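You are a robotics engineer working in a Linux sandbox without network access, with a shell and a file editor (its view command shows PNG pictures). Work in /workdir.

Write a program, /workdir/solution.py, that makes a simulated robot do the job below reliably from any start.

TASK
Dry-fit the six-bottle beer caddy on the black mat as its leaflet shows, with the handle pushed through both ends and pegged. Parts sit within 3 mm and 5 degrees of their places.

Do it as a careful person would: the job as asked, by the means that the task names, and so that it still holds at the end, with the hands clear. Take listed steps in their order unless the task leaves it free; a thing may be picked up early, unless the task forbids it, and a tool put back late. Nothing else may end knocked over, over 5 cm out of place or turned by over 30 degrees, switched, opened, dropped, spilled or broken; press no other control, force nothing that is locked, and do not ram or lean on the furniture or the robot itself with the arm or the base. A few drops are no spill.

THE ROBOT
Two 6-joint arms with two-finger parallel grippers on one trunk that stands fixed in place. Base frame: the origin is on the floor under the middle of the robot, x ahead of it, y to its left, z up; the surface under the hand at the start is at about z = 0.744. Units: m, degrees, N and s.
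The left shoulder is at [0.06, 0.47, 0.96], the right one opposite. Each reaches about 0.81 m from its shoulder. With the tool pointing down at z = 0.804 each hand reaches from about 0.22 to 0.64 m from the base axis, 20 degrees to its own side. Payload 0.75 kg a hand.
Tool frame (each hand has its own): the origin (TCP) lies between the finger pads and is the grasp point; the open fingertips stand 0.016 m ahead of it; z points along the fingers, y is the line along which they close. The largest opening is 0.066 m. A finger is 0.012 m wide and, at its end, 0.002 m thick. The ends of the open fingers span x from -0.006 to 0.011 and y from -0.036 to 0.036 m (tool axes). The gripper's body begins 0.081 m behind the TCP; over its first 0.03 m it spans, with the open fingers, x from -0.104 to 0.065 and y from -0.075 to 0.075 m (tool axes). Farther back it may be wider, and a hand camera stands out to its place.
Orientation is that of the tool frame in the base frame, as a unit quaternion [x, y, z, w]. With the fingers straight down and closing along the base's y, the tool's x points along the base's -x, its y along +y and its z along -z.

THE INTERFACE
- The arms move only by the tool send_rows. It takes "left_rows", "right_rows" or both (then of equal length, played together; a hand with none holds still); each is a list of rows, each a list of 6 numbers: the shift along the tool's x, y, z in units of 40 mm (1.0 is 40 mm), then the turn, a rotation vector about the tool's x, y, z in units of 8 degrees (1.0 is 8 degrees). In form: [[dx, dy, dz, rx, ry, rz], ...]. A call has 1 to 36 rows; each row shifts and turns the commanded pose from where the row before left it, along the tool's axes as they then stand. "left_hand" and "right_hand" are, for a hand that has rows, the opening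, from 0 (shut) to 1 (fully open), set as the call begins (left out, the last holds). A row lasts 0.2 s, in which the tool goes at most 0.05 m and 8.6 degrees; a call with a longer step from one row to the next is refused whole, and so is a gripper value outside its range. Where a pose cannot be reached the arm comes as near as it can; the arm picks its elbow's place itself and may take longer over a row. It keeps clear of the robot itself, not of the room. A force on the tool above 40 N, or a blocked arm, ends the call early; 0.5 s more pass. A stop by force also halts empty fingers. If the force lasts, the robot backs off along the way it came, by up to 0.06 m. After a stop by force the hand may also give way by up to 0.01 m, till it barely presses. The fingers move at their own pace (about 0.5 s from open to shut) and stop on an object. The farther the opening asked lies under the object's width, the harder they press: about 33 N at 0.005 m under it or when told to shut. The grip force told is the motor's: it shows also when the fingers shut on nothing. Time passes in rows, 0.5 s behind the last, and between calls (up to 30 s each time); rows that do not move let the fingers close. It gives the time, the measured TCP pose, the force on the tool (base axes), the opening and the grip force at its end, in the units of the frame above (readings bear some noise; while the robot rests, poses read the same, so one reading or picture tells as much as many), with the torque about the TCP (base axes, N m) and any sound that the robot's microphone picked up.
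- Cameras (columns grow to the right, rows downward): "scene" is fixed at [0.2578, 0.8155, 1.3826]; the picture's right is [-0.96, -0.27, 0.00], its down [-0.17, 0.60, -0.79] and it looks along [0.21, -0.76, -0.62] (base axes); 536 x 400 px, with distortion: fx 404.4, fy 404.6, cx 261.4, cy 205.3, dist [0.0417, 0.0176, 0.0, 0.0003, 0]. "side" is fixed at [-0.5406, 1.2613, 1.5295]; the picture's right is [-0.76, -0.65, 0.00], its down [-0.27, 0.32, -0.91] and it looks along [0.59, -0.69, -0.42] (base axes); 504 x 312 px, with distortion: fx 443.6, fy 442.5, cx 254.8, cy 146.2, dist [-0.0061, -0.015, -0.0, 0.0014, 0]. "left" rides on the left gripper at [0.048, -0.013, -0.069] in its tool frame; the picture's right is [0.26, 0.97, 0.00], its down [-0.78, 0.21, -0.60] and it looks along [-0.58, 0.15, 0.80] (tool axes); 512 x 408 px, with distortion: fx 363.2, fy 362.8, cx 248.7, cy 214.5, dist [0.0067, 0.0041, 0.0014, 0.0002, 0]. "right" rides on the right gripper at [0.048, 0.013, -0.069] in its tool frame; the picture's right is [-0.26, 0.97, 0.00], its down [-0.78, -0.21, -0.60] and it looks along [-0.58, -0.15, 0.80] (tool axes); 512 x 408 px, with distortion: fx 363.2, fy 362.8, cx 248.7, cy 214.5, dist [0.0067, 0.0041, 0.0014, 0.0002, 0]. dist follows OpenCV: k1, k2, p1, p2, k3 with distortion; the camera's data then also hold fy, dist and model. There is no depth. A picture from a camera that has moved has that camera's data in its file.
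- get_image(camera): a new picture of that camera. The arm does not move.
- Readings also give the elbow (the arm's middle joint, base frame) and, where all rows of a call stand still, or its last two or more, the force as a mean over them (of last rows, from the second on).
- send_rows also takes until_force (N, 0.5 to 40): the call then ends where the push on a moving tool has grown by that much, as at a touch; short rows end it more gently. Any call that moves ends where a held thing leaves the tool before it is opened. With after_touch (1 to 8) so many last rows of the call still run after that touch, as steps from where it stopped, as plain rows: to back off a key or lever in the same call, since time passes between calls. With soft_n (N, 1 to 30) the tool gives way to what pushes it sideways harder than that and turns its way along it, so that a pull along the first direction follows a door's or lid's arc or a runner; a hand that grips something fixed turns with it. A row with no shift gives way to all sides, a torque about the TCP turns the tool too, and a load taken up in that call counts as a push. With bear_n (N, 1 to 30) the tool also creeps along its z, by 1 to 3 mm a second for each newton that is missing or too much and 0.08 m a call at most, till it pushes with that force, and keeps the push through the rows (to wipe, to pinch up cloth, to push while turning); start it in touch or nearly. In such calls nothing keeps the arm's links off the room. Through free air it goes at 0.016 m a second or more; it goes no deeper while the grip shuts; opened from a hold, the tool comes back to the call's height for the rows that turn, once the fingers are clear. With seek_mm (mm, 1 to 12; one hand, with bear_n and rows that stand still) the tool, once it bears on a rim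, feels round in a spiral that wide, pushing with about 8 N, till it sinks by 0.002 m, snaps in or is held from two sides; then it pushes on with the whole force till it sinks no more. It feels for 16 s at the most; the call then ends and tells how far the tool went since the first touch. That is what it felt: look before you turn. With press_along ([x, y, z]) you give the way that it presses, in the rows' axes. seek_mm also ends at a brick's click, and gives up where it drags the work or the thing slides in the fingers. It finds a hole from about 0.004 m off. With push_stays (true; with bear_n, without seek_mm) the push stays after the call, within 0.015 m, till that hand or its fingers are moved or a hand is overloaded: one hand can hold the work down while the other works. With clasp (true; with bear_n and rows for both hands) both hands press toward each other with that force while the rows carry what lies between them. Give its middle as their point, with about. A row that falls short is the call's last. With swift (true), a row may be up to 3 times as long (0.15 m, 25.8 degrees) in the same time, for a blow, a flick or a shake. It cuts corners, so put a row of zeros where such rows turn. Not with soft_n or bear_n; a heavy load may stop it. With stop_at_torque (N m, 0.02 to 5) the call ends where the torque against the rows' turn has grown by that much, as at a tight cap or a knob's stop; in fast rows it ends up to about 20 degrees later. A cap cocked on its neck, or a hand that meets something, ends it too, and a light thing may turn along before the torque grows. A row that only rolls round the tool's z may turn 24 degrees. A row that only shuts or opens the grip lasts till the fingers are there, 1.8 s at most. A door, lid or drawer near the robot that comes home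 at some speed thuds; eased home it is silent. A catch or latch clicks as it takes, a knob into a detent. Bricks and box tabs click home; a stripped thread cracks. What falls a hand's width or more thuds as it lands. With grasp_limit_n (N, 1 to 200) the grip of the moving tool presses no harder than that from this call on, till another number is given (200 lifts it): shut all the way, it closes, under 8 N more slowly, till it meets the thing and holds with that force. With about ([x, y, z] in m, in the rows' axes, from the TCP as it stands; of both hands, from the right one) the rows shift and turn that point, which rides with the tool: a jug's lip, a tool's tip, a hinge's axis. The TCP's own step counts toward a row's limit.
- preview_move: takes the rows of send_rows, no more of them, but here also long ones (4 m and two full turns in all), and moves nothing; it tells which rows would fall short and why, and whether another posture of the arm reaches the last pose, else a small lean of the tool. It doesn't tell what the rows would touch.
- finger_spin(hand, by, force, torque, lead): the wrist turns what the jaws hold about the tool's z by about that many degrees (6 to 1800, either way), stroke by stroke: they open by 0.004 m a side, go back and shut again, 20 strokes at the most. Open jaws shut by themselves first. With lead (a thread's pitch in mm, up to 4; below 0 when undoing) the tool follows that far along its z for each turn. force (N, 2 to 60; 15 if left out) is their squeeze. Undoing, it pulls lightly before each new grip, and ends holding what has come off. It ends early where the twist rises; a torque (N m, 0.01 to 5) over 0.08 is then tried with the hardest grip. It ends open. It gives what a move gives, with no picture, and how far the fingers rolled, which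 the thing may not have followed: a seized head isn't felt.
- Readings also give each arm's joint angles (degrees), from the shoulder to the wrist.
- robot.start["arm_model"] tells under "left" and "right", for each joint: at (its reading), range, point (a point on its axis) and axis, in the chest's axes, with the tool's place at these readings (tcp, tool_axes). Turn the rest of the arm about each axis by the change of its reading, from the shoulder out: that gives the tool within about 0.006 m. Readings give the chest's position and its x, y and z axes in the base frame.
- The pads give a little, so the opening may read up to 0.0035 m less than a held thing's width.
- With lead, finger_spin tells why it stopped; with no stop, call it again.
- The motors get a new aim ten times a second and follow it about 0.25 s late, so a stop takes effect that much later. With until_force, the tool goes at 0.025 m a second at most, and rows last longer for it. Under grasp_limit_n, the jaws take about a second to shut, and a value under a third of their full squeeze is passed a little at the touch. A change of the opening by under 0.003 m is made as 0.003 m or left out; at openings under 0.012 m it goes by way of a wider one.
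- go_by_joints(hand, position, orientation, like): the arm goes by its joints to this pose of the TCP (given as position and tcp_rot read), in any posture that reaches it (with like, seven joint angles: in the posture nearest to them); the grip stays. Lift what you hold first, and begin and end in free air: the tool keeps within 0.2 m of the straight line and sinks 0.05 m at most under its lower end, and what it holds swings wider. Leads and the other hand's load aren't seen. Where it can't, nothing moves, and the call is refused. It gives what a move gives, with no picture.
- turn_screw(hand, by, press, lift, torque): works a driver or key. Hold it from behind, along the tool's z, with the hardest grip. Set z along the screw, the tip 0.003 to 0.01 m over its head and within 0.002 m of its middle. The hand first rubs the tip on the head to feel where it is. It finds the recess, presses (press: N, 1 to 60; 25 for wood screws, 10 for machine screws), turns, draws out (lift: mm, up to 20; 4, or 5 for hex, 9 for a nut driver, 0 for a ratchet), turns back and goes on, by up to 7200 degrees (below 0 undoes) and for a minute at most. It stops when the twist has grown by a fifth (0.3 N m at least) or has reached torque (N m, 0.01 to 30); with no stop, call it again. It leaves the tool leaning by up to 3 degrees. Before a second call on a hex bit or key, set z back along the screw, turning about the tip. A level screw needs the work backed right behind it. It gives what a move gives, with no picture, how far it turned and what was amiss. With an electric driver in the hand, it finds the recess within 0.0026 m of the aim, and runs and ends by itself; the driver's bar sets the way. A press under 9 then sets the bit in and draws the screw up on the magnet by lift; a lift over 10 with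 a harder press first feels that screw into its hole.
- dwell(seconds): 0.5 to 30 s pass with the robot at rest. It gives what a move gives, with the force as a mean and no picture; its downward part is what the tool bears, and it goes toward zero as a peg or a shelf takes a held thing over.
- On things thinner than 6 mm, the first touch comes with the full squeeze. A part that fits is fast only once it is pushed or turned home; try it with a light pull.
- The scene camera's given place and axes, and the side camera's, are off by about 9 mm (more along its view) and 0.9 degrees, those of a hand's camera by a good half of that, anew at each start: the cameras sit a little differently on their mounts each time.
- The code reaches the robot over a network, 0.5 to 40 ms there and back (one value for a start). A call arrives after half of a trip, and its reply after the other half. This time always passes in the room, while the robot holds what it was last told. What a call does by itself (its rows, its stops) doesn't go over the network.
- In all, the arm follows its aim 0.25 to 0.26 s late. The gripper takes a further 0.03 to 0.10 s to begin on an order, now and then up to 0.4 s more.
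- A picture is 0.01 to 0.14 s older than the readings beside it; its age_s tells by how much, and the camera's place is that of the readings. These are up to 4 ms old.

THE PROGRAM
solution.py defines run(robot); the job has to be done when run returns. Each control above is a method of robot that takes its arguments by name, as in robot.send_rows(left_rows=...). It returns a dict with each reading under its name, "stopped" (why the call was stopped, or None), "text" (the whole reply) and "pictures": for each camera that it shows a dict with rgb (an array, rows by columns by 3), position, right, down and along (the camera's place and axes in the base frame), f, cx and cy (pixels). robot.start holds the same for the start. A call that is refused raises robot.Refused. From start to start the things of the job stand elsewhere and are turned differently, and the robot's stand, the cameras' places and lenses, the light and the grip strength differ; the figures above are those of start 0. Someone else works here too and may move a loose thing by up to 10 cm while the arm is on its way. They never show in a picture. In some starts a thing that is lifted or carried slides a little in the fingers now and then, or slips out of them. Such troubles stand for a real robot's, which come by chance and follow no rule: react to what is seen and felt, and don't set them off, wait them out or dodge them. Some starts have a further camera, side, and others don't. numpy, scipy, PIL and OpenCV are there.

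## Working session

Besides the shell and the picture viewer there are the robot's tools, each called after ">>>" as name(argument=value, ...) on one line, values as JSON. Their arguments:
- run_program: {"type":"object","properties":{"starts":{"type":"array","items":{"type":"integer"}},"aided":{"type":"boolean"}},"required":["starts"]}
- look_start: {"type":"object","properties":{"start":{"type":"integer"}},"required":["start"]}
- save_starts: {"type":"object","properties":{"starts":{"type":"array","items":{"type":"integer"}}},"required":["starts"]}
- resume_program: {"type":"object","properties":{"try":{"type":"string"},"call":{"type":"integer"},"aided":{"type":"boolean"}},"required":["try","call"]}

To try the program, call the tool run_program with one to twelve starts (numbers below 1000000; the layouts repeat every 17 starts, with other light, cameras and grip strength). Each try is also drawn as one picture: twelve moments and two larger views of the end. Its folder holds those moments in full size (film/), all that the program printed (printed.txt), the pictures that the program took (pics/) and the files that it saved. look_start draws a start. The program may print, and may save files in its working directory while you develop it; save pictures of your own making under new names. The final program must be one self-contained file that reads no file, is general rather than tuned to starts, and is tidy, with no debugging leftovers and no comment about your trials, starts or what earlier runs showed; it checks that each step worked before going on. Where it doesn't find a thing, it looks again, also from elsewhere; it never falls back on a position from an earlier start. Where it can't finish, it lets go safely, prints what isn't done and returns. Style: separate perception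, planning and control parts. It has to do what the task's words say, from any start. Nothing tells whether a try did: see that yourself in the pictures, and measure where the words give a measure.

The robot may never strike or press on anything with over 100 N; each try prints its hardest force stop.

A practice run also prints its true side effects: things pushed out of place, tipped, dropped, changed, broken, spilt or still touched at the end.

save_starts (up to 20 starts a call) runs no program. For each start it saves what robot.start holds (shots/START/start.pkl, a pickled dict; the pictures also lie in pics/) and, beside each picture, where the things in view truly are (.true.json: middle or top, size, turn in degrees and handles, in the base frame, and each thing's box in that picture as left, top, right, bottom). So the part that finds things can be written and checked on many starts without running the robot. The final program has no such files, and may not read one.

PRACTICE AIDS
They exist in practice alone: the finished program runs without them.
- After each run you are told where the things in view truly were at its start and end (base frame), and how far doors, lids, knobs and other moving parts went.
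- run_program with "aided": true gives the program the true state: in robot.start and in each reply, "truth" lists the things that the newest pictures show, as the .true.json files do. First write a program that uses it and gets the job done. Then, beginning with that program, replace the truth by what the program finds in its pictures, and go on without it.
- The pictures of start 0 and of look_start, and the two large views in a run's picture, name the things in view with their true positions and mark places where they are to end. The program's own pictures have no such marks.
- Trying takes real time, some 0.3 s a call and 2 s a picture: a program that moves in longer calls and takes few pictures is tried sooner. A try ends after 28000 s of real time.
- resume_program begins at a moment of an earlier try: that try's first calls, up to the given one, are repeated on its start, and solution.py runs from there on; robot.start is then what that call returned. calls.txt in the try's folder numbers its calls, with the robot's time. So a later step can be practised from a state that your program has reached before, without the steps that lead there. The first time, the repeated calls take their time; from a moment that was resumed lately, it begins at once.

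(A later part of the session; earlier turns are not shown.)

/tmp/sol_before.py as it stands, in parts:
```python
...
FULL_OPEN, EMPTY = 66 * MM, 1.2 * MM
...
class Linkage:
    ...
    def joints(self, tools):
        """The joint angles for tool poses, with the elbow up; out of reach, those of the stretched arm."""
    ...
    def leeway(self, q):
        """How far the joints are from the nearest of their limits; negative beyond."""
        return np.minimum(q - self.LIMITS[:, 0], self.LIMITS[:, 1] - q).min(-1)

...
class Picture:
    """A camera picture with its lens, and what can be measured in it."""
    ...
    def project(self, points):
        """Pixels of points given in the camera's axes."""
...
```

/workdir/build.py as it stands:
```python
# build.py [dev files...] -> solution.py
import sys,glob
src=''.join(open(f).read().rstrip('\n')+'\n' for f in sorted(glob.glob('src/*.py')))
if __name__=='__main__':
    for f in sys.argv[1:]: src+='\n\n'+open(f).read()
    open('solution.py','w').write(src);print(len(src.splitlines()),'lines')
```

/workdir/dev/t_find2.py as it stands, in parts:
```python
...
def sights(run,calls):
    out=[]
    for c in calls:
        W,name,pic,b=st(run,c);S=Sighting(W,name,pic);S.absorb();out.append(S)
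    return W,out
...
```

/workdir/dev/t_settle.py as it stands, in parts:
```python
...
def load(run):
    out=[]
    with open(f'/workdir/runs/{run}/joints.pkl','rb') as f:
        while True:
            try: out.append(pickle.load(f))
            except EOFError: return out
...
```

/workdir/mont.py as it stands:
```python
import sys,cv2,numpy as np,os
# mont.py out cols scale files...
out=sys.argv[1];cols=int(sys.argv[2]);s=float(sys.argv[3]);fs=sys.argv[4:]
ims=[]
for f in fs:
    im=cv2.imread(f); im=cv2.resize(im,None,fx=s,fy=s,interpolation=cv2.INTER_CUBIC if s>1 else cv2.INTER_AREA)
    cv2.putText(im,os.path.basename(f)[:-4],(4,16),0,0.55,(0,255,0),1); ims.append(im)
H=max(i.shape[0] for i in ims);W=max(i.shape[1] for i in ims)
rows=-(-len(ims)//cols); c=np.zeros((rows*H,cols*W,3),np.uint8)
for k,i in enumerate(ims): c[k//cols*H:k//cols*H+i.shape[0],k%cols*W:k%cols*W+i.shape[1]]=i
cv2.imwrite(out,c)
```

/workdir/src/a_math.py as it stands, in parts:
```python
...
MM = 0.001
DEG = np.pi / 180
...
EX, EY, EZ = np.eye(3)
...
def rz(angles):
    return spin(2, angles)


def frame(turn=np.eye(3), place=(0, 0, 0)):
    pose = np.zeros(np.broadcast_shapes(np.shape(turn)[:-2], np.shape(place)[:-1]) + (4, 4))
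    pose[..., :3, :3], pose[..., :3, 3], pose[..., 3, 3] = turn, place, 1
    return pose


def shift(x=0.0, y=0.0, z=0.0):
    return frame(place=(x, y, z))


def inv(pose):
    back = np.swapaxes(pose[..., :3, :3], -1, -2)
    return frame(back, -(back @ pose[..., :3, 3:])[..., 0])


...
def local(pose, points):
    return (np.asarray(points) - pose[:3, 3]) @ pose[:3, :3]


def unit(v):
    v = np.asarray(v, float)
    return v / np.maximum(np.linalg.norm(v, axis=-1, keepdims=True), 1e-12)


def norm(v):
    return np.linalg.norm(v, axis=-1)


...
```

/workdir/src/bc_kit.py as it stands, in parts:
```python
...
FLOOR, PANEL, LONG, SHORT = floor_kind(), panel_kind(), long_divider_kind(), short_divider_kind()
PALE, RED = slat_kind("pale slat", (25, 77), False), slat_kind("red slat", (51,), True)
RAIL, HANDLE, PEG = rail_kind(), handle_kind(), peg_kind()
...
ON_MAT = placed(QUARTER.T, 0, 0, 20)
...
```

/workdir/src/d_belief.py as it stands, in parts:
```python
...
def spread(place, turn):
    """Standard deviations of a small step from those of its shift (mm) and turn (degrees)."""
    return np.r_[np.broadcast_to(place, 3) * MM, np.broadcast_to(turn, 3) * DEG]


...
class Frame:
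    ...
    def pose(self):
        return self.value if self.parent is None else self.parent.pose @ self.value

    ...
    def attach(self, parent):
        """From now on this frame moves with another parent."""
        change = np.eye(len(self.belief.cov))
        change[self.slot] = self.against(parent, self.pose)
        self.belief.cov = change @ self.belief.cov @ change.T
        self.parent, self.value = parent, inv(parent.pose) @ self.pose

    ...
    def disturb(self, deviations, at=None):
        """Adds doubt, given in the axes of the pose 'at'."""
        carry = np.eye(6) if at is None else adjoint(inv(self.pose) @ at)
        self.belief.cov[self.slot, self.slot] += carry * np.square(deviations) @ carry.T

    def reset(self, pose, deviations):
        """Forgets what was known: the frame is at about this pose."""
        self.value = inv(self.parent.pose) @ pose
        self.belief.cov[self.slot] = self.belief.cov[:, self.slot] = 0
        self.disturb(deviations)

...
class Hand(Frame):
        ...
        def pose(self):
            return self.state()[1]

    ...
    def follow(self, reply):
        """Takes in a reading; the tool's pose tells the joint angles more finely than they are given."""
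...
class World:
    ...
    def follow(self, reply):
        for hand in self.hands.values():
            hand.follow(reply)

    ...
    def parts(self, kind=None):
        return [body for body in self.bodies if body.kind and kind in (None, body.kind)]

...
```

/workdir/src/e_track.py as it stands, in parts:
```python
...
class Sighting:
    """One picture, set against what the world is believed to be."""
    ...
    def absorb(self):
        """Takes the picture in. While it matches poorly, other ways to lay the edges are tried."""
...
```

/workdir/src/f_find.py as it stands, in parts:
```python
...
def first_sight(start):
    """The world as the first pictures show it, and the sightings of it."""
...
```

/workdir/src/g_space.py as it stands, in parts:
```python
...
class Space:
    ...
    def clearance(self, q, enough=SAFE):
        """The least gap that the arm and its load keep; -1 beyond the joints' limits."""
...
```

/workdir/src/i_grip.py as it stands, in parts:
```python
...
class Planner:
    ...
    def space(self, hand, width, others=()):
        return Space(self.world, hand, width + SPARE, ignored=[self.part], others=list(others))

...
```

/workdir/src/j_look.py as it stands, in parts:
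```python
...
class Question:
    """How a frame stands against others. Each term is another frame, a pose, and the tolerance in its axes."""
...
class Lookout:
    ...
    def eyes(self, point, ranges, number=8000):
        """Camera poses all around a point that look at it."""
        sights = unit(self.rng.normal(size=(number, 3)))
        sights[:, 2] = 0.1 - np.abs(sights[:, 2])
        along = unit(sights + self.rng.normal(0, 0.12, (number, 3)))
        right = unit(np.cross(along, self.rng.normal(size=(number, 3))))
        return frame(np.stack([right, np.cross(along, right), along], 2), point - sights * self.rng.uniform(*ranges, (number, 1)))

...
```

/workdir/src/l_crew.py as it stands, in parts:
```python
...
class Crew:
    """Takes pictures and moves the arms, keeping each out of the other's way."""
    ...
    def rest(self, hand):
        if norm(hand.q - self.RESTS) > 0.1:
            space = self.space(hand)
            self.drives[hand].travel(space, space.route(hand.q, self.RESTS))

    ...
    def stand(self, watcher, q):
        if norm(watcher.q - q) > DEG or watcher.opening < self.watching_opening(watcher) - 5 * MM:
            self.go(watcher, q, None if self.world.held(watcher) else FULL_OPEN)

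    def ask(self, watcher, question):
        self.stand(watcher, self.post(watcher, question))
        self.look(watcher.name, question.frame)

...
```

View /workdir/v/p260.png

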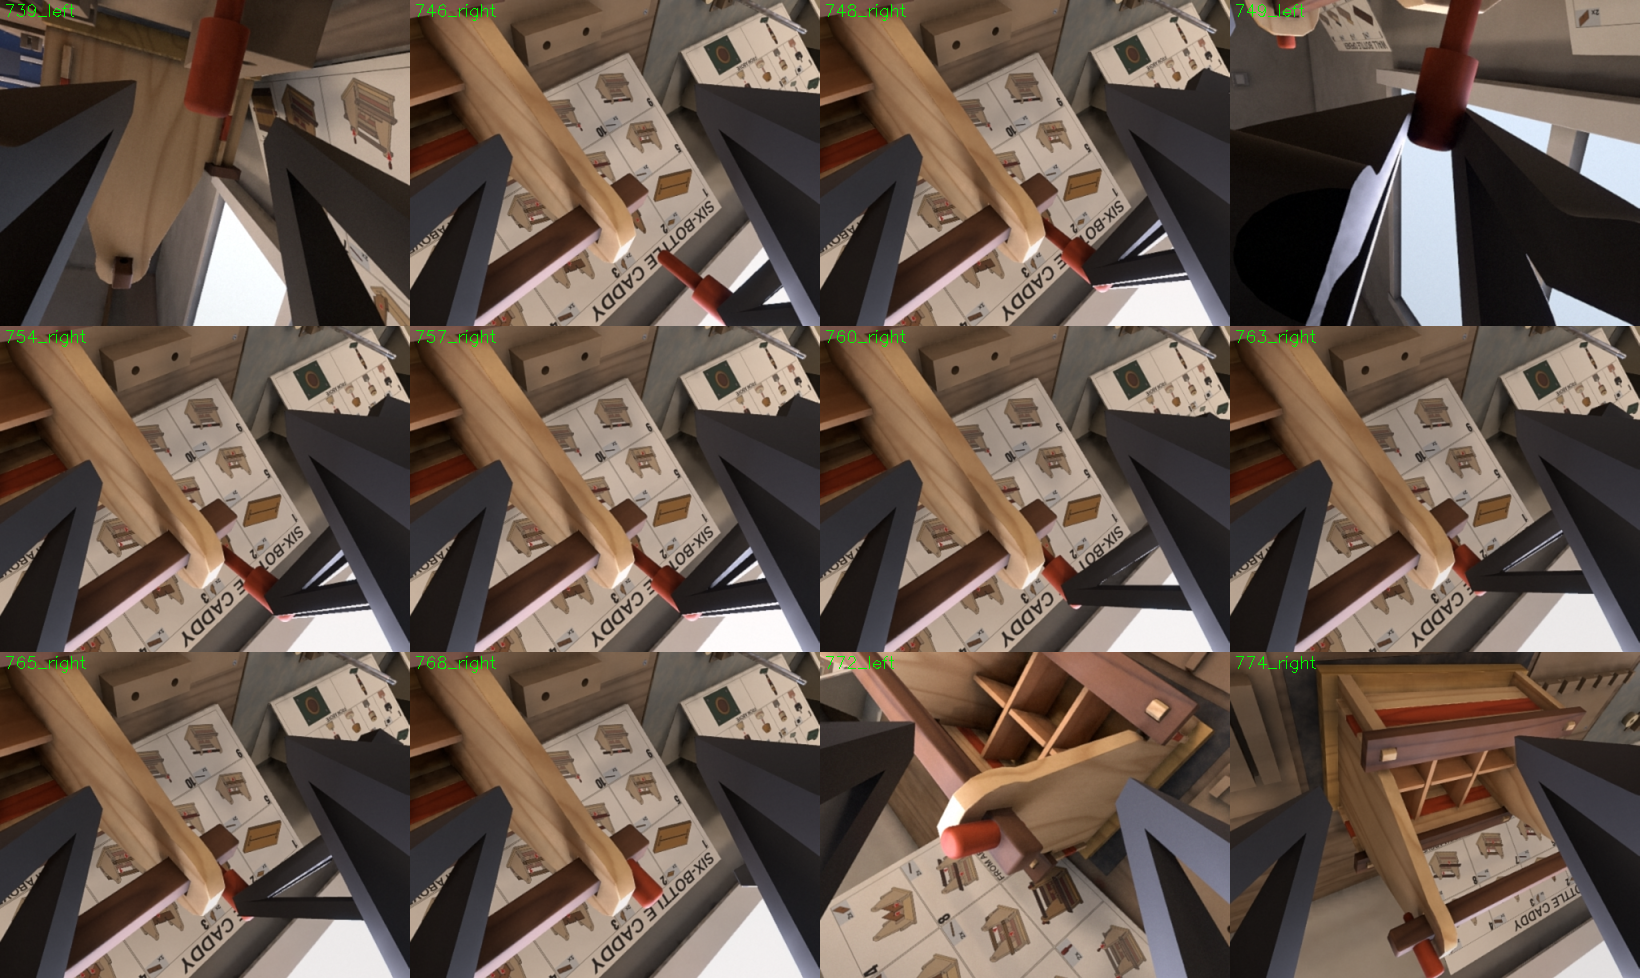

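View /workdir/v/p255.png

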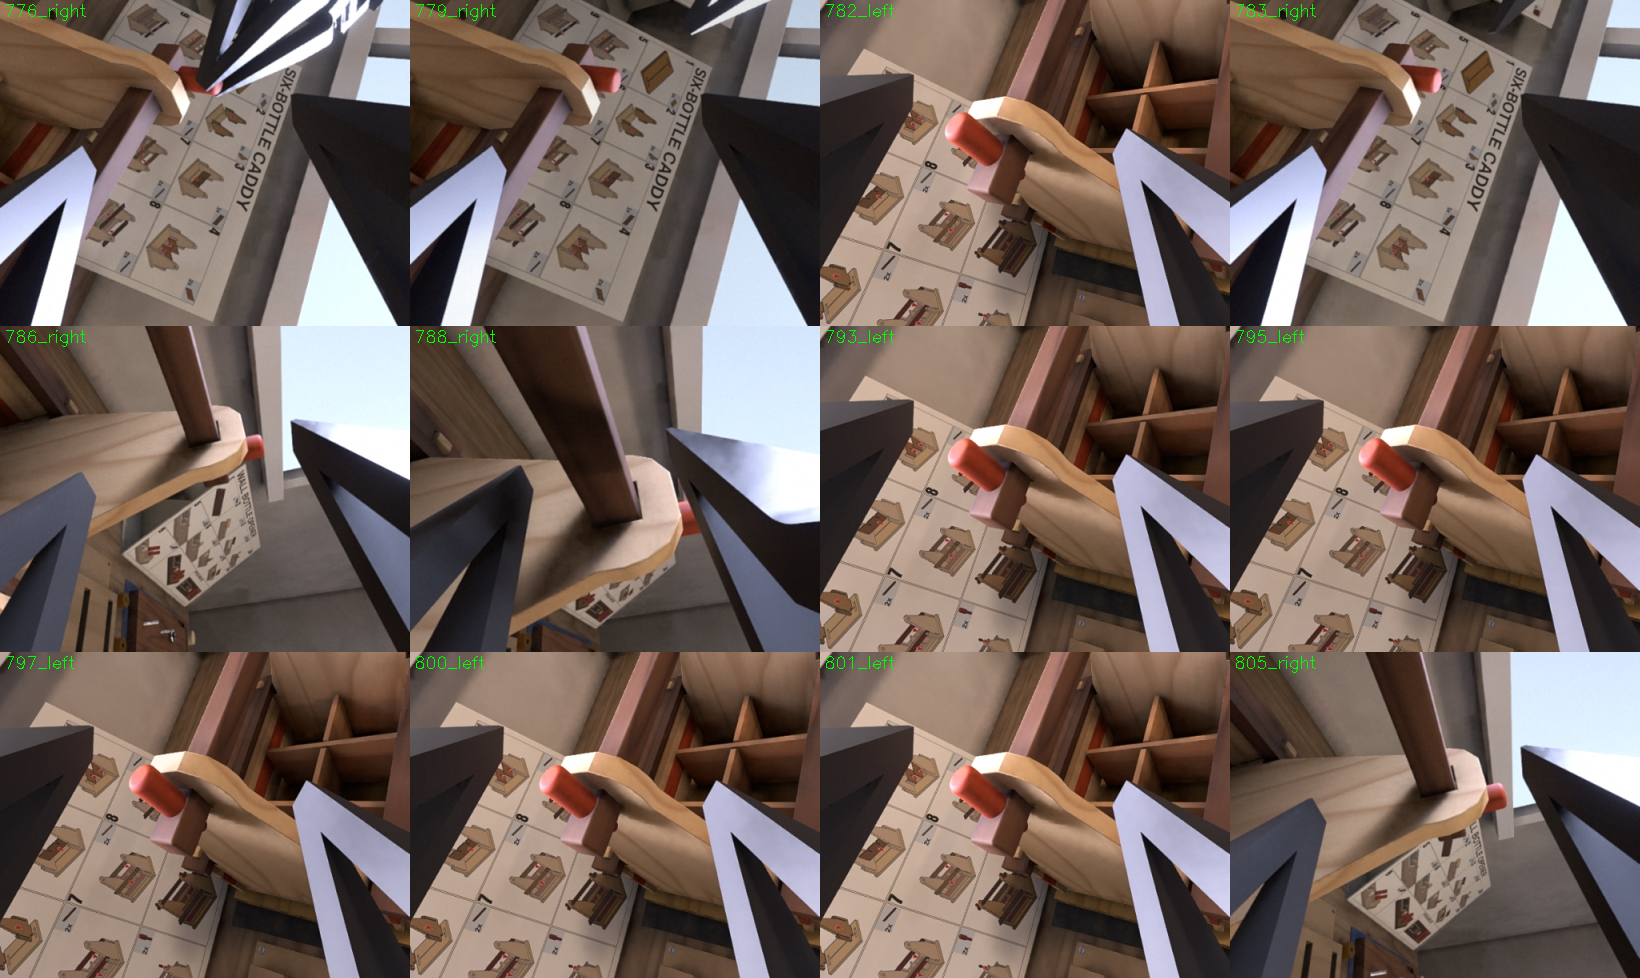

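```bash
cd /workdir; cat src/l_crew.py; sed -n 150,365p src/d_belief.py
```

```text
# ---------------------------------------------------------------- control: both arms and the cameras

class Crew:
    """Takes pictures and moves the arms, keeping each out of the other's way."""

    RESTS = np.array([20, -22, 108, 0, 80, 20]) * DEG

    def __init__(self, robot, world):
        self.robot, self.world = robot, world
        self.drives = {hand: Drive(robot, world, hand) for hand in world.hands.values()}

    def look(self, name, recent=None):
        sighting = Sighting(self.world, name, Picture(self.robot.get_image(camera=name)["pictures"][name]))
        sighting.absorb()
        if name in HANDS:
            sighting.review(recent)
        return sighting

    def space(self, hand, opening=None, others=None):
        part = self.world.held(hand)
        return Space(self.world, hand, opening, part and (part, part.value), others=others)

    def sweep(self, hand, tools, opening=None):
        """The room that an arm and its load take in some tool poses."""
        part = self.world.held(hand)
        return ([Space.arm_of(hand, q, opening) for q in hand.linkage.joints(tools)]
                + ([part.shape.boxes.at(tool @ part.value).grown(8 * MM) for tool in tools] if part else []))

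    def rest(self, hand):
        if norm(hand.q - self.RESTS) > 0.1:
            space = self.space(hand)
            self.drives[hand].travel(space, space.route(hand.q, self.RESTS))

    def go(self, hand, q, opening=None, further=()):
        """Brings an arm to joint angles. The other, if it is idle, first makes room for that and for further tool poses."""
        other = self.world.other(hand)
        room = self.sweep(hand, np.array([hand.linkage.tool(q), *further]), opening)
        if not self.world.held(other) and Space.arm_of(other).clearance(Boxes.join(room), 0.02) < 0.01:
            self.rest(other)
        space = self.space(hand, opening and max(opening, hand.opening))
        try:
            corners = space.explore(hand.q, q, space.SAFE, 150)
        except NoWay:
            if not self.world.held(other):
                self.rest(other)
            space = self.space(hand, opening and max(opening, hand.opening))
            corners = space.route(hand.q, q)
        self.drives[hand].travel(space, corners, opening)

    def watching_opening(self, watcher):
        return watcher.opening if self.world.held(watcher) else FULL_OPEN

    def post(self, watcher, question, others=(), used=()):
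        """The posture from which an arm answers a question best, clear of further boxes."""
        opening, watcher.opening = watcher.opening, self.watching_opening(watcher)
        try:
            space = self.space(watcher, others=[Space.arm_of(self.world.other(watcher)), *others])
            return Lookout(self.world, watcher, used).best(space, question)[0]
        finally:
            watcher.opening = opening

    def stand(self, watcher, q):
        if norm(watcher.q - q) > DEG or watcher.opening < self.watching_opening(watcher) - 5 * MM:
            self.go(watcher, q, None if self.world.held(watcher) else FULL_OPEN)

    def ask(self, watcher, question):
        self.stand(watcher, self.post(watcher, question))
        self.look(watcher.name, question.frame)

    def inspect(self, part, used=()):
        """Looks closely, with an idle hand, at where a part is thought to be."""
        at = part.pose @ frame(place=part.shape.middle)
        for watcher in sorted(self.world.idle(), key=lambda hand: norm(hand.linkage.shoulder - at[:3, 3])):
            with suppress(NoWay):
                with doubting(self.world, part):
                    q = self.post(watcher, Question(self.world, part, (part.parent, at, spread(1, np.inf))), used=used)
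                self.stand(watcher, q)
                return self.look(watcher.name, part)
        raise NoWay(f"the {part.kind.name} cannot be looked at")


class Search:
    """Makes sure that the loose parts are where they are thought to be, and finds those that are not."""

    def __init__(self, crew, sightings=()):
        self.crew, self.world, self.sightings = crew, crew.world, list(sightings)

    def check(self, part):
        used = []
        while not part.lost and abs(part.sureness) < 1 and len(used) < 3:
            part.trust = np.maximum(part.trust, 0)
            self.sightings.append(self.crew.inspect(part, used))
            used.append(self.world.cameras[self.sightings[-1].name].pose[:3, 3])
        if part.trust[0] < 1 or part.sureness < 0:
            self.world.lose(part)
        else:
            part.trust = np.maximum(part.trust, 1)

    def sweep(self, unseen):
        views = [(*Lookout(self.world, hand).widest(self.crew.space(hand, FULL_OPEN), unseen), hand)
                 for hand in self.world.idle()]
        _, q, hand = max(views, key=lambda view: view[0])
        self.crew.stand(hand, q)
        return self.crew.look(hand.name)

    def confirm(self, part, pose, trust):
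        """Supposes that a lost part is at a pose, and tells whether close looks bear that out."""
        part.reset(pose, spread(1.5, 3 if part.kind is PEG else 1))
        part.lost, part.trust[:] = False, (trust, 0)
        for place in self.world.vacant(part.kind):
            if part.may_slide and self.world.adopt(part, place):  # there the joints tell how it lies along its length
                break
        try:
            self.check(part)
        except NoWay:
            self.world.lose(part)
        if not self.world.possible(part, 5 * MM + self.world.slack(part)):
            self.world.lose(part)
        return not part.lost

    def hunt(self, part):
        """Follows the best guess until two cameras from different sides bear it out. Tells whether the part is found."""
        if all(sighting.name in HANDS for sighting in self.sightings):
            self.sightings += [self.crew.look(name) for name in self.world.cameras if name not in HANDS]
        near, small = part.pose[:3, 3], part.kind is PEG
        unseen, struck, refuted, used, best = Unseen(self.world, near), 0, [], [], (0, 0, None)
        for _ in range(14):
            for sighting in self.sightings[struck:]:
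                unseen.strike(sighting)
                sighting.picture.shed()
            struck = len(self.sightings)
            pose, score, witnesses, deniers = Finder(self.world, self.sightings, refuted, None if small else near).guess(part)
            sights = unit(np.reshape(witnesses, (-1, 3)) - pose[:3, 3])
            if norm(pose[:3, 3] - part.pose[:3, 3]) > 0.03:
                used = []
            if deniers < 2 and np.min(sights @ sights.T, initial=1) < np.cos(15 * DEG):
                if self.confirm(part, pose, small):
                    return True
            elif deniers < 2 and score > 20 and len(used) < 3:
                best = max(best, (len(witnesses), score, pose), key=lambda guess: guess[:2])
                part.reset(pose, spread(3, 3))
                with suppress(NoWay):
                    self.sightings.append(self.crew.inspect(part, used + witnesses))
                    used.append(self.world.cameras[self.sightings[-1].name].pose[:3, 3])
                    continue
            refuted += [pose[:3, 3]] if score > 20 else []
            self.sightings.append(self.sweep(unseen))
        return best[0] > 0 and self.confirm(part, best[2], small)

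    def seek(self, part):
        """A part that has slipped has most likely fallen into the lowest place under it, or back to where it rested."""
        last, rest, part.rest, middle = part.pose, part.rest, None, part.shape.middle
        seats = [self.world.floor.pose @ place for place in self.world.vacant(part.kind)]
        guesses = [seat for seat in seats if norm((apply(seat, middle) - apply(last, middle))[:2]) < 25 * MM][:1]
        guesses += [] if rest is None else [self.world.bench.pose @ rest]
        if not any(self.confirm(part, pose, 0) for pose in guesses):
            part.reset(last, spread(3, 3))
            if not self.hunt(part):
                part.reset(last, spread(3, 3))
        part.sought = part.lost

    def run(self, parts):
        self.world.searching = True
        try:
            for part in parts:
                self.check(part)
            for part in sorted(parts, key=lambda each: -each.shape.radius):
                if part.lost:
                    self.seek(part)
        finally:
            self.world.searching = False

    @property
    def may_slide(self):
        return self.kind is HANDLE or (self.place is None and self.shape.radius > 0.1)

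    @property
    def sureness(self):
        return self.trust.min() if self.may_slide else self.trust[0]

    @property
    def rolled(self):
        """Whether pictures show the bores on the other two faces."""
        return self.bored < -0.5

    def confine(self):
        """The joints keep a fitted part near its place."""
        off = local(self.place, self.value[:3, 3])
        off = off * [self.kind not in SLIDING, 1, off[2] < 0]
        self.value = moved(self.value, self.place[:3, :3] @ (np.clip(off, -1.8 * MM, 1.8 * MM) - off))

    def play(self):
        """How a part may have shifted unseen, and the pose in whose axes that is told."""
        if isinstance(self.parent, Hand):
            return spread((6, 0.7, 6), (1.3, 6, 1.3)), self.parent.pose @ frame(place=PAD)
        if self.place is not None and self.kind is not FLOOR:
            return spread((5 if self.kind in SLIDING else 1.5, 1, 3), (7 if self.kind is LONG else 2.5, 1, 0.7)), self.pose
        along, lean = 8 if self.kind is FLOOR else max(200 * self.shape.radius, 8), 3 if self.kind in BOARDS else 0.3
        return spread((along, 8, 0.5), (lean, 0.3, 4)), frame(rz(heading(self.pose)), self.pose[:3, 3])


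class Hand(Frame):
    """A tool frame. Its value is a wobble on top of the joints' readings, offsets and give under load."""

    WOBBLE, PLAY = spread(0.7, 0.12), np.array([0.12, 0.15, 0.15, 0.25, 0.25, 0.25]) * DEG

    class Joints:
        def __init__(self, belief, linkage):
            self.belief, self.linkage, self.value = belief, linkage, np.zeros(18)
            self.slot = belief.add(self, np.r_[np.array([0.8, 1.0, 1.2, 2, 2, 2]) * DEG, Hand.PLAY,
                                               np.array([0, 0.1, 0.15, 0.5, 0.5, 0.5]) * DEG])
            self.read = np.zeros(6)

        def correct(self, step):
            self.value = self.value + step

        def mix(self, read):
            return np.hstack([np.eye(6), np.eye(6), np.diag(self.linkage.loads(read))])

        def true(self, read):
            return read + self.mix(read) @ self.value

        def state(self):
            key = (self.read.tobytes(), self.value.tobytes())
            if getattr(self, "key", None) != key:
                q = self.true(self.read)
                self.key, self.known = key, (q, self.linkage.tool(q), self.linkage.screws(q) @ self.mix(self.read))
            return self.known

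        @property
        def pose(self):
            return self.state()[1]

        def motion(self):
            out = np.zeros((6, len(self.belief.cov)))
            out[:, self.slot] = self.state()[2]
            return out

    def __init__(self, belief, name):
        self.name, self.linkage = name, Linkage(name)
        super().__init__(belief, Hand.Joints(belief, self.linkage), np.eye(4), self.WOBBLE)
        self.opening = FULL_OPEN

    @property
    def q(self):
        """The joint angles that the arm truly has."""
        return self.parent.state()[0]

    def reading_for(self, q):
        """What the joints read when the tool is truly where the angles q put it."""
        q = self.linkage.joints(self.linkage.tool(q) @ inv(self.value))
        return q - (self.parent.true(q) - q)

    def follow(self, reply):
        """Takes in a reading; the tool's pose tells the joint angles more finely than they are given."""
        read = np.delete(reply[self.name + "_joint angles"], 2) * DEG
        tool = self.linkage.tool(read)
        told = frame(Rotation.from_quat(reply[self.name + "_tcp_rot"]).as_matrix(), reply[self.name + "_position"])
        rows = np.vstack([adjoint(inv(tool)) @ self.linkage.screws(read) / spread(0.06, 0.035)[:, None],
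                          np.eye(6) / (0.03 * DEG)])
        read = read + np.linalg.lstsq(rows, np.r_[gap(tool, told) / spread(0.06, 0.035), np.zeros(6)], rcond=None)[0]
        self.opening = max(reply[self.name + "_gripper_width"], 0)
        self.move(read)

    def move(self, read):
        """The farther the arm moves, the less its old wobble tells."""
        kept = np.exp(-max(norm(read - self.parent.read) - 0.15 * DEG, 0) / 0.6)
        self.parent.read = read
        play = np.arange(6, 12) + self.parent.slot.start
        index, cov = np.r_[play, self.slot], self.belief.cov
        cov[index] *= kept
        cov[:, index] *= kept
        cov[index, index] += (1 - kept ** 2) * np.r_[self.PLAY, self.WOBBLE] ** 2
        self.parent.value[6:12] *= kept
        self.value = blend(np.eye(4), self.value, kept)

    def boxes(self):
        return Boxes.join([self.linkage.hand(self.opening).at(self.pose), self.linkage.links(self.q)])

    def fingers(self):
        return [(shape, self.pose @ shift(y=side * self.opening / 2)) for side, shape in FINGERS.items()]


class Camera(Frame):
    def __init__(self, belief, parent, value):
        super().__init__(belief, parent, value, spread((6, 6, 10), 0.7) if parent is None else spread((3, 3, 8), 0.55))
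        self.lens = Lens(belief)


class World:
    """The robot, the bench and the parts, as far as they are known."""

    def __init__(self, start):
        self.belief = Belief()
        self.hands = {name: Hand(self.belief, name) for name in HANDS}
        self.follow(start)
        self.cameras, self.pictures = {}, {name: Picture(data) for name, data in start["pictures"].items()}
        for name, picture in self.pictures.items():
            hand = self.hands.get(name)
            self.cameras[name] = Camera(self.belief, hand, inv(hand.pose) @ picture.told if hand else picture.told)
        self.bench, self.bodies, self.searching = None, [], False

    def follow(self, reply):
        for hand in self.hands.values():
            hand.follow(reply)

    def furnish(self, bench):
        """Expects the racks, and the parts in them, on a bench at about this pose."""
        self.bench = Frame(self.belief, None, bench, spread((10, 10, 3), (0.15, 0.15, 1)))
        self.mat = Body(self.belief, self.bench, shift(x=0.7 * MM), spread((0.7, 0.7, 0.2), (0.02, 0.02, 0.2)), MAT)
        self.bodies = [Body(self.belief, self.bench, np.eye(4), spread((1, 1, 0.3), 0.05), shape) for shape in RACKS]
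        self.bodies.append(self.mat)
        for kind, pose, play in RACKED:
            part = Body(self.belief, self.bench, pose, spread(0.3, 0.2), kind.shape, kind)
            part.disturb(spread((*play[:2], 0), (0, 0, play[2])))
            part.rest = pose if kind in BOARDS else None
            self.bodies.append(part)
        for _ in PEG.places:
            self.bodies.append(Body(self.belief, self.bench, np.eye(4), spread(1, 1), PEG.shape, PEG))
            self.bodies[-1].lost = True
        self.floor = self.parts(FLOOR)[0]
        self.floor.place = np.eye(4)

    def parts(self, kind=None):
        return [body for body in self.bodies if body.kind and kind in (None, body.kind)]

    def fitted(self, kind=None):
        return [part for part in self.parts(kind) if part.place is not None]

    def loose(self, kind=None):
        return [part for part in self.parts(kind) if part.place is None and part.parent is self.bench]

    def vacant(self, kind):
        return [place for place in kind.places if not any(part.place is place for part in self.parts(kind))]

    def misfit(self, part, place, point=(0, 0, 0)):
        """The step from a place to a part, taken at a point of the part, and the twin of the part that is nearest."""
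        errors = inv(self.floor.pose @ place) @ part.pose @ part.kind.twins
        nearest = np.argmin(norm(rotvec(errors)))
        return np.r_[apply(errors[nearest], point) - point, rotvec(errors[nearest])], part.kind.twins[nearest]

    def adopt(self, part, place):
        """Counts a part as fitted if it sits in a place, and otherwise as loose. The joints hold it along and across."""
        step, twin = self.misfit(part, place)
        along, lean, pitch = {HANDLE: (3.5, 10, 2.5), PEG: (20, 10, 10), LONG: (5, 16, 2.5)}.get(part.kind, (5, 10, 2.5))
        sits = not part.lost and np.all(np.abs(step) < spread((along, 3.5, 2.8), (lean, pitch, 10)))
        if part.place is not None and not sits:
            part.trust[:] = 0
        part.attach(self.floor if sits else self.bench)
        part.place = place if sits else None
        if sits:
            part.relabel(twin)
        return sits

    def lose(self, part):
        part.attach(self.bench)
        part.lost, part.place, part.trust[:], part.bored = True, np.eye(4) if part is self.floor else None, 0, 0.0

    def present(self):
        return [body for body in self.bodies if not body.lost]

    def family(self, body):
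        return [each for each in self.present() if body in (each, each.parent)]

    def held(self, hand):
        return next((body for body in self.bodies if body.parent is hand), None)

    def other(self, hand):
        return next(each for each in self.hands.values() if each is not hand)

    def idle(self):
        return [hand for hand in self.hands.values() if not self.held(hand)]

    def possible(self, part, leeway):
        """Whether a part can be where it is thought to be: between the pads, or not sunk into its joints or other things."""
        if part is self.floor:
            return True
        if isinstance(part.parent, Hand):
            return part.boxes.clearance(PADS.at(part.parent.pose), leeway) < leeway
        if part.place is not None:
            return part.value[2, 3] > part.place[2, 3] - 2.8 * MM
        others = [each.boxes for each in self.present() if each is not part]
        return part.shape.core.at(part.pose).clearance(Boxes.join([TABLE.at(self.bench.pose), *others]), 0) > -leeway

    def slack(self, body):
        """How much room a body is given beyond its outline."""
        return 4 * MM if body.kind is PEG and body.parent is self.bench else 0.0
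```

```bash
cd /workdir; cat src/k_drive.py | sed -n 60,185p
```

```text
    def sync(self):
        """Sets the commanded pose outright, since rows only tell changes to it."""
        read = self.hand.parent.read
        if np.isinf(self.drift):
            self.lead.way = np.zeros(6)
            self.aim = self.linkage.tool(read + self.lead.at(read, self.lead.way))
        with suppress(self.robot.Refused):
            reply = self.robot.go_by_joints(hand=self.hand.name, position=self.aim[:3, 3].tolist(),
                                            orientation=Rotation.from_matrix(self.aim[:3, :3]).as_quat().tolist(),
                                            like=np.insert(read / DEG, 2, 0).tolist())
            self.world.follow(reply)
            self.drift = np.inf if reply["stopped"] else 0

    def send(self, aims, opening=None, **options):
        """Plays rows through commanded poses."""
        rows = []
        for aim in aims:
            step = gap(self.aim, aim)
            count = int(max(norm(step[:3]) / 0.049, norm(step[3:]) / (8.5 * DEG))) + 1
            for k in range(count):
                pose = blend(self.aim, aim, 1 / (count - k))
                rows.append((gap(self.aim, pose) / spread(40, 8)).tolist())
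                self.aim = pose
        if opening is not None:
            self.shut = opening == 0
            options[self.hand.name + "_hand"] = float(np.clip(opening / FULL_OPEN, 0, 1))
        for first in range(0, len(rows), 36):
            reply = self.robot.send_rows(**{self.hand.name + "_rows": rows[first:first + 36]}, **options)
            self.world.follow(reply)
            self.drift += 1
            stopped = reply["stopped"] or ("out of reach" in reply["text"] and "a row was out of reach")
            if reply["stopped"]:
                self.world.floor.disturb(spread((6, 6, 0), (0, 0, 2.5)))
            if stopped:
                self.drift = np.inf
                self.sync()
            for hand in self.world.hands.values():
                part = self.world.held(hand)
                if part and hand.opening < EMPTY:
                    self.world.lose(part)
                    raise Trouble(f"the {part.kind.name} slipped out of the {hand.name} hand")
            if stopped:
                raise Trouble(f"the {self.hand.name} arm was stopped: {stopped}")

    def play(self, path, opening=None, free=True):
        """Leads the joints through true angles, one set for each row."""
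        part = self.world.held(self.hand)
        borne = part and part.kind is not FLOOR
        self.lead.load = (part.kind.weight, apply(part.value, part.kind.centre)) if borne else (0.0, np.zeros(3))
        begin = last = self.hand.parent.read
        command, way, aims = self.linkage.joints(self.aim), self.lead.way, []
        travelled = np.zeros(6)
        for q in path:
            read = self.hand.reading_for(q)
            moving = np.abs(read - last) > np.where(np.sign(read - last) == way, 0.02, 0.06) * DEG
            turned = moving & (np.sign(read - last) != way)
            travelled = np.where(turned, 0, travelled) + np.abs(read - last) * moving
            way, last = np.where(moving, np.sign(read - last), way), np.where(moving, read, last)
            command = np.where(moving, read + self.lead.at(read, way), command)
            aims.append(self.linkage.tool(command))
        self.lead.way = way
        self.send(aims, opening)
        read = self.hand.parent.read
        if free and np.isfinite(self.drift):
            asked, stuck = travelled > 0.04 * DEG, np.abs(read - begin) < 0.04 * DEG
            self.lead.learn(read, way, command - read, asked & ~stuck)
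            self.lead.insist(np.where(asked & stuck, last - read, 0))

    def travel(self, space, corners, opening=None):
        """Goes through free air along a route; back again if a load catches on something and pries the fingers apart."""
        if np.isinf(self.drift) or (self.drift > (30 if space.load else 5) and space.clearance(self.hand.q) >= 0.6 * space.SAFE):
            self.sync()
        width = self.hand.opening
        self.play(space.paced(corners), opening)
        if space.load and self.hand.opening > width + 4 * MM:
            self.play(space.paced(corners[::-1]))
            raise Trouble(f"what the {self.hand.name} hand carries has caught on something")
        self.expect(gap(self.hand.pose, self.linkage.tool(corners[-1])), 30 * MM)

    def expect(self, miss, limit):
        """A hand that is farther than the limit from where it was sent is no longer commanded as it is thought to be."""
        if norm(miss[:3]) > limit:
            self.drift = np.inf
            raise Trouble(f"the {self.hand.name} hand is not where it was sent")

    def glide(self, poses, pace=8 * MM, opening=None, free=True):
        """Goes in straight lines through tool poses, by so much in each row."""
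        line, last = [], self.hand.pose
        for pose in poses:
            step = gap(last, pose)
            count = int(max(norm(step[:3]), norm(step[3:]) * 0.2) / pace) + 1
            line += [blend(last, pose, (k + 1) / count) for k in range(count)]
            last = pose
        self.play(self.linkage.joints(np.array(line + line[-1:])), opening, free)

    def settle(self, pose, at, tolerance, tries=4):
        """Trims the tool to a pose, within a tolerance at the pose 'at'. Shoulder and elbow turn back only if they must."""
        for left in range(tries, -1, -1):
            miss = gap(np.eye(4), inv(at) @ pose @ inv(self.hand.pose) @ at) / tolerance
            self.expect(miss * tolerance, (14 if left else 9) * MM)
            if np.abs(miss).max() < 1 or not left:
                return
            rows = adjoint(inv(at)) @ self.linkage.screws(self.hand.q) / tolerance[:, None]
            choices = []
            for stiff in ((), (1,), (2,), (1, 2)):
                ease = np.where(np.isin(np.arange(6), stiff), 1e-4, 0.7) * DEG
                step = np.linalg.solve(rows.T @ rows + np.diag(ease ** -2), rows.T @ miss)
                back = (step * self.lead.way < -0.01 * DEG)[1:3]
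                choices.append((np.abs(rows @ step - miss).max() + 0.6 * back.sum(), step))
            self.play([self.linkage.joints(self.hand.pose) + min(choices, key=lambda choice: choice[0])[1]] * 2)

    def relax(self):
        """Takes the command back to where the arm is, so that it presses on nothing."""
        read, self.lead.way = self.hand.parent.read, np.zeros(6)
        self.send([self.linkage.tool(read + self.lead.at(read, self.lead.way))] * 2)

    def grip(self, opening):
        self.send([self.aim], opening)

    def clasp(self, squeeze):
        self.send([self.aim], 0, grasp_limit_n=squeeze)
        if squeeze < FULL_SQUEEZE:  # the fingers shut more slowly
            self.send([self.aim] * 5)
```

>>> save_starts(starts=[255,260])

```text
shots/255: start.pkl, pics/000_scene.true.json, pics/000_right.true.json, pics/000_left.true.json, pics/000_side.true.json
shots/260: start.pkl, pics/000_scene.true.json, pics/000_right.true.json, pics/000_left.true.json, pics/000_side.true.json
```

```bash
cd /workdir; sed -n 85,150p src/d_belief.py; head -20 dev/ex6.py; sed -n 150,235p src/e_track.py
```

```text
        return out

    def against(self, other, at):
        """How each error moves this frame against another, in the axes of the pose 'at'."""
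        return adjoint(inv(at)) @ (self.motion() - other.motion())

    def doubt(self, other, at=None):
        """Standard deviations of this frame's place and turn against another."""
        rows = self.against(other, self.pose if at is None else at)
        return np.sqrt(np.abs(np.sum(rows @ self.belief.cov * rows, 1)))

    def attach(self, parent):
        """From now on this frame moves with another parent."""
        change = np.eye(len(self.belief.cov))
        change[self.slot] = self.against(parent, self.pose)
        self.belief.cov = change @ self.belief.cov @ change.T
        self.parent, self.value = parent, inv(parent.pose) @ self.pose

    def relabel(self, turn):
        """Gives the frame other axes."""
        change = np.eye(len(self.belief.cov))
        change[self.slot, self.slot] = adjoint(inv(turn))
        self.belief.cov, self.value = change @ self.belief.cov @ change.T, self.value @ turn

    def disturb(self, deviations, at=None):
        """Adds doubt, given in the axes of the pose 'at'."""
        carry = np.eye(6) if at is None else adjoint(inv(self.pose) @ at)
        self.belief.cov[self.slot, self.slot] += carry * np.square(deviations) @ carry.T

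    def reset(self, pose, deviations):
        """Forgets what was known: the frame is at about this pose."""
        self.value = inv(self.parent.pose) @ pose
        self.belief.cov[self.slot] = self.belief.cov[:, self.slot] = 0
        self.disturb(deviations)

    def constrain(self, other, at, misses, deviations):
        """Takes in that this frame has to move by the misses against another, where the deviation is finite."""
        known = np.isfinite(deviations)
        self.belief.measure(self.against(other, at)[known], np.asarray(misses)[known], deviations[known])


class Body(Frame):
    """A solid in the scene. A part also has a kind."""

    rest = None  # its pose on the bench in its rack, or when it was last taken up
    doubted = 0  # how often a hand has drawn back from it since it was last taken
    bored = 0.0  # for the handle: how far pictures have borne out which of its faces have the bores

    def __init__(self, belief, parent, value, deviations, shape, kind=None):
        super().__init__(belief, parent, value, deviations)
        self.shape, self.kind = shape, kind
        self.lost = self.sought = False
        self.trust = np.zeros(2)  # how far pictures have lately borne out its pose, and its place along its length; 1 is enough
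        self.place = None  # where it belongs, in the floor's axes, once it is fitted

    @property
    def root(self):
        """The frame with which this one stands or moves."""
        if self.kind is FLOOR or isinstance(self.parent, Hand):
            return self
        return self.parent

    @property
    def boxes(self):
        return self.shape.boxes.at(self.pose)

def run(robot):
    cfg=eval(open('/workdir/dev/cfg').read());R=Rec(robot,cfg.get('call',0))
    try:
        if cfg.get('run'):
            J,first=restore('/workdir/runs/%s/ck/%d.pkl'%(cfg['run'],cfg['call']));J.sightings=[]
        else: J,first=Job(R),0
        STATE['world']=J.world;steps=J.steps();persist=Job.persist
        def traced(J,*step):
            k=next((k for k,s in enumerate(steps) if s is not None and len(s)==len(step) and all(a is b or a==b if not isinstance(a,np.ndarray) else a is b for a,b in zip(s[:4],step))),None)
            if k is not None: checkpoint((J,k),'%d %s'%(k,step[1].name if len(step)>1 else step[0].__name__))
            return persist(J,*step)
        Job.persist=traced;Job.steps=lambda J:steps[first:cfg.get('until',99)]
        J.run()
        for p in J.world.fitted(): say('END',nm(p),sp(gap(p.place,p.value) if p.kind is not FLOOR else gap(J.world.mat.pose@ON_MAT,p.pose)),'trust %s'%p.trust)
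    except Exception: traceback.print_exc()
    print('calls',R.n,'wait %.0f total %.0f'%(R.wait,time.time()-T0))

    def lay(self, frames, firm=None):
        """Fits the frames' edges to the picture, and keeps the result as far as the picture bears it out."""
        saved, step = self.belief.save(), np.zeros(len(self.belief.cov))

        def move_to(new):
            self.belief.restore(saved)
            self.belief.correct(new)
            return new

        searched = False
        for blur in (4, 2.5):
            found = self.search(frames, firm, step, blur)
            if found is not None:
                step, searched = move_to(found), True
        for sigmas in ((2.5, 2, 1.5), (1.5, 1.1, 0.9)):
            seen, start = self.probe(frames, firm), step
            if len(seen) < 2:
                move_to(0 * step)
                return False
            for sigma in sigmas:
                step = self.solve(seen, start, sigma)
            move_to(step)
        for k, evidence in enumerate(self.weigh(seen, len(frames))):
            doubted = evidence.margin < (np.array([10, 5, 5, 5]) if searched and len(frames) == 1 else -3)
            seen.keep((seen.owner != k) | np.all(seen.axis[:, doubted] < 0.3, 1))
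        if len(seen) < 2 or sum(self.weigh(seen, len(frames)), Evidence()).margin[0] < (10 if searched else 0):
            move_to(0 * step)
            return False
        move_to(self.solve(seen, start, 0.8))
        self.belief.cov = self.belief.narrowed(seen.rows, seen.weight)
        return True

    def absorb(self):
        """Takes the picture in. While it matches poorly, other ways to lay the edges are tried."""
        saved, tries = self.belief.save(), []
        for _ in range(3):
            self.belief.restore(saved)
            self.lay_all()
            total = self.total(self.evidence)
            tries.append((total.margin[0], self.belief.save()))
            if total.support[0] > (0.4 if self.name in HANDS else 0.3):
                return
        self.belief.restore(max(tries, key=lambda each: each[0])[1])
        self.assess()

    def lay_all(self):
        """Lays the edges that stand firmly together, and the loose ones body by body, the plainest first."""
        bodies = self.world.present()
        seen = self.stretches(bodies, spacing=25, margin=-10)
        firm, loose = (np.bincount(seen.owner, seen.length * mask, len(bodies)) for mask in (seen.firm, ~seen.firm))
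        groups = [(amount / 2, [body], False) for body, amount in zip(bodies, loose)]
        for root in {body.root: None for body in bodies}:
            family = [k for k, body in enumerate(bodies) if (body.root is root and firm[k] > 0) or body.parent is root]
            groups.append((firm[family].sum(), [bodies[k] for k in family], True))
        for amount, frames, still in sorted(groups, key=lambda group: -group[0]):
            if amount > 10:
                self.lay(frames, still)
        self.assess()

    def assess(self):
        bodies = self.world.present()
        self.evidence = dict(zip(bodies, self.weigh(self.probe(bodies), len(bodies))))
        to_bench = inv(self.world.bench.pose)
        carried = [body.boxes.grown(1.5 * MM) for body in bodies if isinstance(body.parent, Hand)]
        self.eye, self.screens = to_bench @ self.camera.pose, Boxes.join([self.arms(), *carried]).at(to_bench)

    def arms(self):
        fingers = [shape.boxes.at(pose) for hand in self.world.hands.values() for shape, pose in hand.fingers()]
        return Boxes.join([self.solids()[1], *fingers]).grown(1.5 * MM)

    def total(self, bodies):
        return sum((self.evidence[body] for body in bodies), Evidence())

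    def refind(self, body, share, step=np.eye(4)):
        """Looks for a body, and for what is fitted to it, within a share of its play around where a step takes it."""
        frames, held, (play, at) = self.world.family(body), isinstance(body.parent, Hand), body.play()
        saved, last, before, overall = self.belief.save(), body.pose, self.total(frames), self.total(self.evidence)
        body.value = inv(body.parent.pose) @ step @ last
        body.disturb(play * share, at)
        if self.lay(frames) and self.world.possible(body, 4 * MM):
            self.assess()
            after = self.total(frames)
            gain = min(after.margin[0] - max(before.margin[0], 0), self.total(self.evidence).margin[0] - overall.margin[0])
            unproven = held and body.may_slide and abs(gap(last, body.pose)[0]) > 3.5 * MM and after.votes[1] < 1.2
            if after.support[0] > (0.27 if after.votes[1] > 2 else 0.35) and not (after.against or unproven) and gain > 15:
```

```bash
cd /workdir; cat > dev/ex7.py <<'EOF'
import pickle,traceback
def run(robot):
  try:
    cfg=eval(open('/workdir/dev/cfg').read())
    _,w,_=first_sight(pickle.load(open('/workdir/shots/%d/start.pkl'%cfg['start'],'rb')))
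    w.follow(robot.start)
    w.floor.reset(w.mat.pose@shift(x=-MM)@frame(rz(-3.7*DEG))@ON_MAT,spread((1.5,1.5,.3),(.1,.1,.6)))
    for kind in (PANEL,LONG,SHORT,PALE,RED,RAIL,HANDLE,PEG):
        for p,place in zip(w.parts(kind),kind.places):
            p.lost=False;p.attach(w.floor);p.reset(w.floor.pose@place,spread(.6,.4));p.place=place;p.trust[:]=1
    for p in w.parts(PEG): p.disturb(spread(.5,0.01))
    crew=Crew(robot,w);rng=np.random.default_rng(0)
    for h in w.hands.values(): crew.ask(h,Question(w,w.floor,(h,w.floor.pose,spread(1,1))))
    for peg in w.parts(PEG):
        h=w.hands['left' if peg.pose[1,3]>0 else 'right'];cam=w.cameras[h.name]
        out=unit((peg.pose[:3,3]-w.floor.pose[:3,3])*[1,1,0]);side=np.cross(EZ,out);side*=-np.sign(side[0])
        for name,d in (('along',out),('across',side)):
            n=30000;sights=unit(-d+rng.normal(0,.1,(n,3))+[0,0,-.05]);along=unit(sights+rng.normal(0,.15,(n,3)));right=unit(np.cross(along,rng.normal(size=(n,3))))
            dist=rng.uniform(.11,.2,(n,1));eyes=frame(np.stack([right,np.cross(along,right),along],2),peg.pose[:3,3]-sights*dist)
            q=h.linkage.joints(eyes@inv(cam.value));rows=np.flatnonzero(h.linkage.leeway(q)>4*DEG)[:4000]
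            s=crew.space(h,FULL_OPEN);rows=rows[s.clearance(q[rows])>=.02]
            k=rows[np.argmin(norm(sights[rows]+d)+3*dist[rows,0]+norm(along-sights)[rows])]
            crew.stand(h,q[k])
            raw=robot.get_image(camera=h.name)['pictures'][h.name]
            sg=Sighting(w,h.name,Picture(raw));sg.absorb()
            img=cv2.resize(np.ascontiguousarray(raw['rgb'][...,::-1]),None,fx=4,fy=4,interpolation=cv2.INTER_CUBIC)
            base=peg.pose[:3,3];up=w.floor.pose[:3,2];t=unit(np.cross(up,base-cam.pose[:3,3]))
            P=lambda pts:(sg.picture.project(local(cam.pose,np.array(pts)))+.5)*4-.5
            for a,col in ((0,(0,255,0)),(5,(255,255,0)),(-5,(255,255,0))):
                ax=np.cos(a*DEG)*up+np.sin(a*DEG)*t
                for r in (7.5*MM,-7.5*MM):
                    cv2.polylines(img,[np.round(P([base+t*r+ax*z for z in ((-.03,.04) if a==0 else (.018,.04))])).astype(np.int32)],False,col,1,cv2.LINE_AA)
            c=P([base])[0];u=P([base+up*.02])[0]-c
            M=cv2.getRotationMatrix2D(tuple(map(float,c)),np.degrees(np.arctan2(u[0],-u[1])),1);M[:,2]+=np.array([250,420])-c
            cv2.imwrite('/workdir/v/m_%d_%s_%s.png'%(cfg['start'],h.name,name),cv2.warpAffine(img,M,(500,800)))
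            print(h.name,name,'off axis %.0f deg dist %.2f'%(norm(sights[k]+d)/DEG,dist[k,0]))
        crew.rest(h)
  except Exception: traceback.print_exc()
EOF
echo "dict(start=260)" > dev/cfg; python3 build.py dev/ex7.py
```

```text
3616 lines
```

>>> resume_program(try="068_start260", call=718)

```text
start 260: the program ran to its end; ended at 1419 s after 19 calls; force stops 0; side effects: none; picture: runs/070_start260/film.png
truly, at the start (base frame, m): caddy floor middle [0.551, 0.001, 0.751], turned -87.0 degrees; end panel middle [0.505, -0.332, 0.874], turned 0.0 degrees; pale slat middle [0.643, 0.366, 0.753], turned -91.0 degrees; red slat middle [0.419, 0.227, 0.763], turned 0.0 degrees; pale slat middle [0.419, 0.311, 0.763], turned 0.0 degrees; top rail middle [0.35, -0.002, 0.757], turned -90.0 degrees; short divider middle [0.505, -0.207, 0.781], turned 0.0 degrees; handle peg middle [0.569, 0.306, 0.77], turned -54.0 degrees; end panel middle [0.505, -0.395, 0.874], turned 0.0 degrees; pale slat middle [0.419, 0.353, 0.763], turned 0.0 degrees; red slat middle [0.419, 0.185, 0.763], turned 0.0 degrees; pale slat middle [0.419, 0.269, 0.763], turned 0.0 degrees; top rail middle [0.412, -0.002, 0.757], turned -90.0 degrees; short divider middle [0.505, -0.267, 0.781], turned 0.0 degrees; handle peg middle [0.545, 0.386, 0.77], turned -36.0 degrees; long divider middle [0.335, -0.292, 0.786], turned -90.0 degrees
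truly, at the end (base frame, m): caddy floor middle [0.55, -0.003, 0.751], turned -94.0 degrees; end panel middle [0.543, -0.115, 0.872], turned -4.0 degrees; pale slat middle [0.474, 0.002, 0.837], turned -94.0 degrees; red slat middle [0.474, 0.002, 0.811], turned 86.0 degrees; pale slat middle [0.474, 0.002, 0.785], turned 86.0 degrees; top rail middle [0.466, 0.002, 0.855], turned -94.0 degrees; short divider middle [0.549, -0.039, 0.795], turned -4.0 degrees; handle peg middle [0.557, 0.123, 0.984], turned -33.0 degrees; end panel middle [0.557, 0.109, 0.872], turned 176.0 degrees; pale slat middle [0.626, -0.007, 0.837], turned 86.0 degrees; red slat middle [0.626, -0.008, 0.811], turned 86.0 degrees; pale slat middle [0.626, -0.008, 0.785], turned 86.0 degrees; top rail middle [0.635, -0.008, 0.855], turned -94.0 degrees; short divider middle [0.553, 0.033, 0.795], turned 177.0 degrees; handle peg middle [0.543, -0.131, 0.984], turned -128.0 degrees; long divider middle [0.551, -0.003, 0.792], turned 86.0 degrees
right along off axis 2 deg dist 0.13
right across off axis 5 deg dist 0.17
left along off axis 2 deg dist 0.11
left across off axis 1 deg dist 0.14
```

```bash
cd /workdir; python3 mont.py v/m260.png 4 0.85 v/m_260_*.png; echo "dict(start=255)" > dev/cfg
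```

```text
(no output)
```

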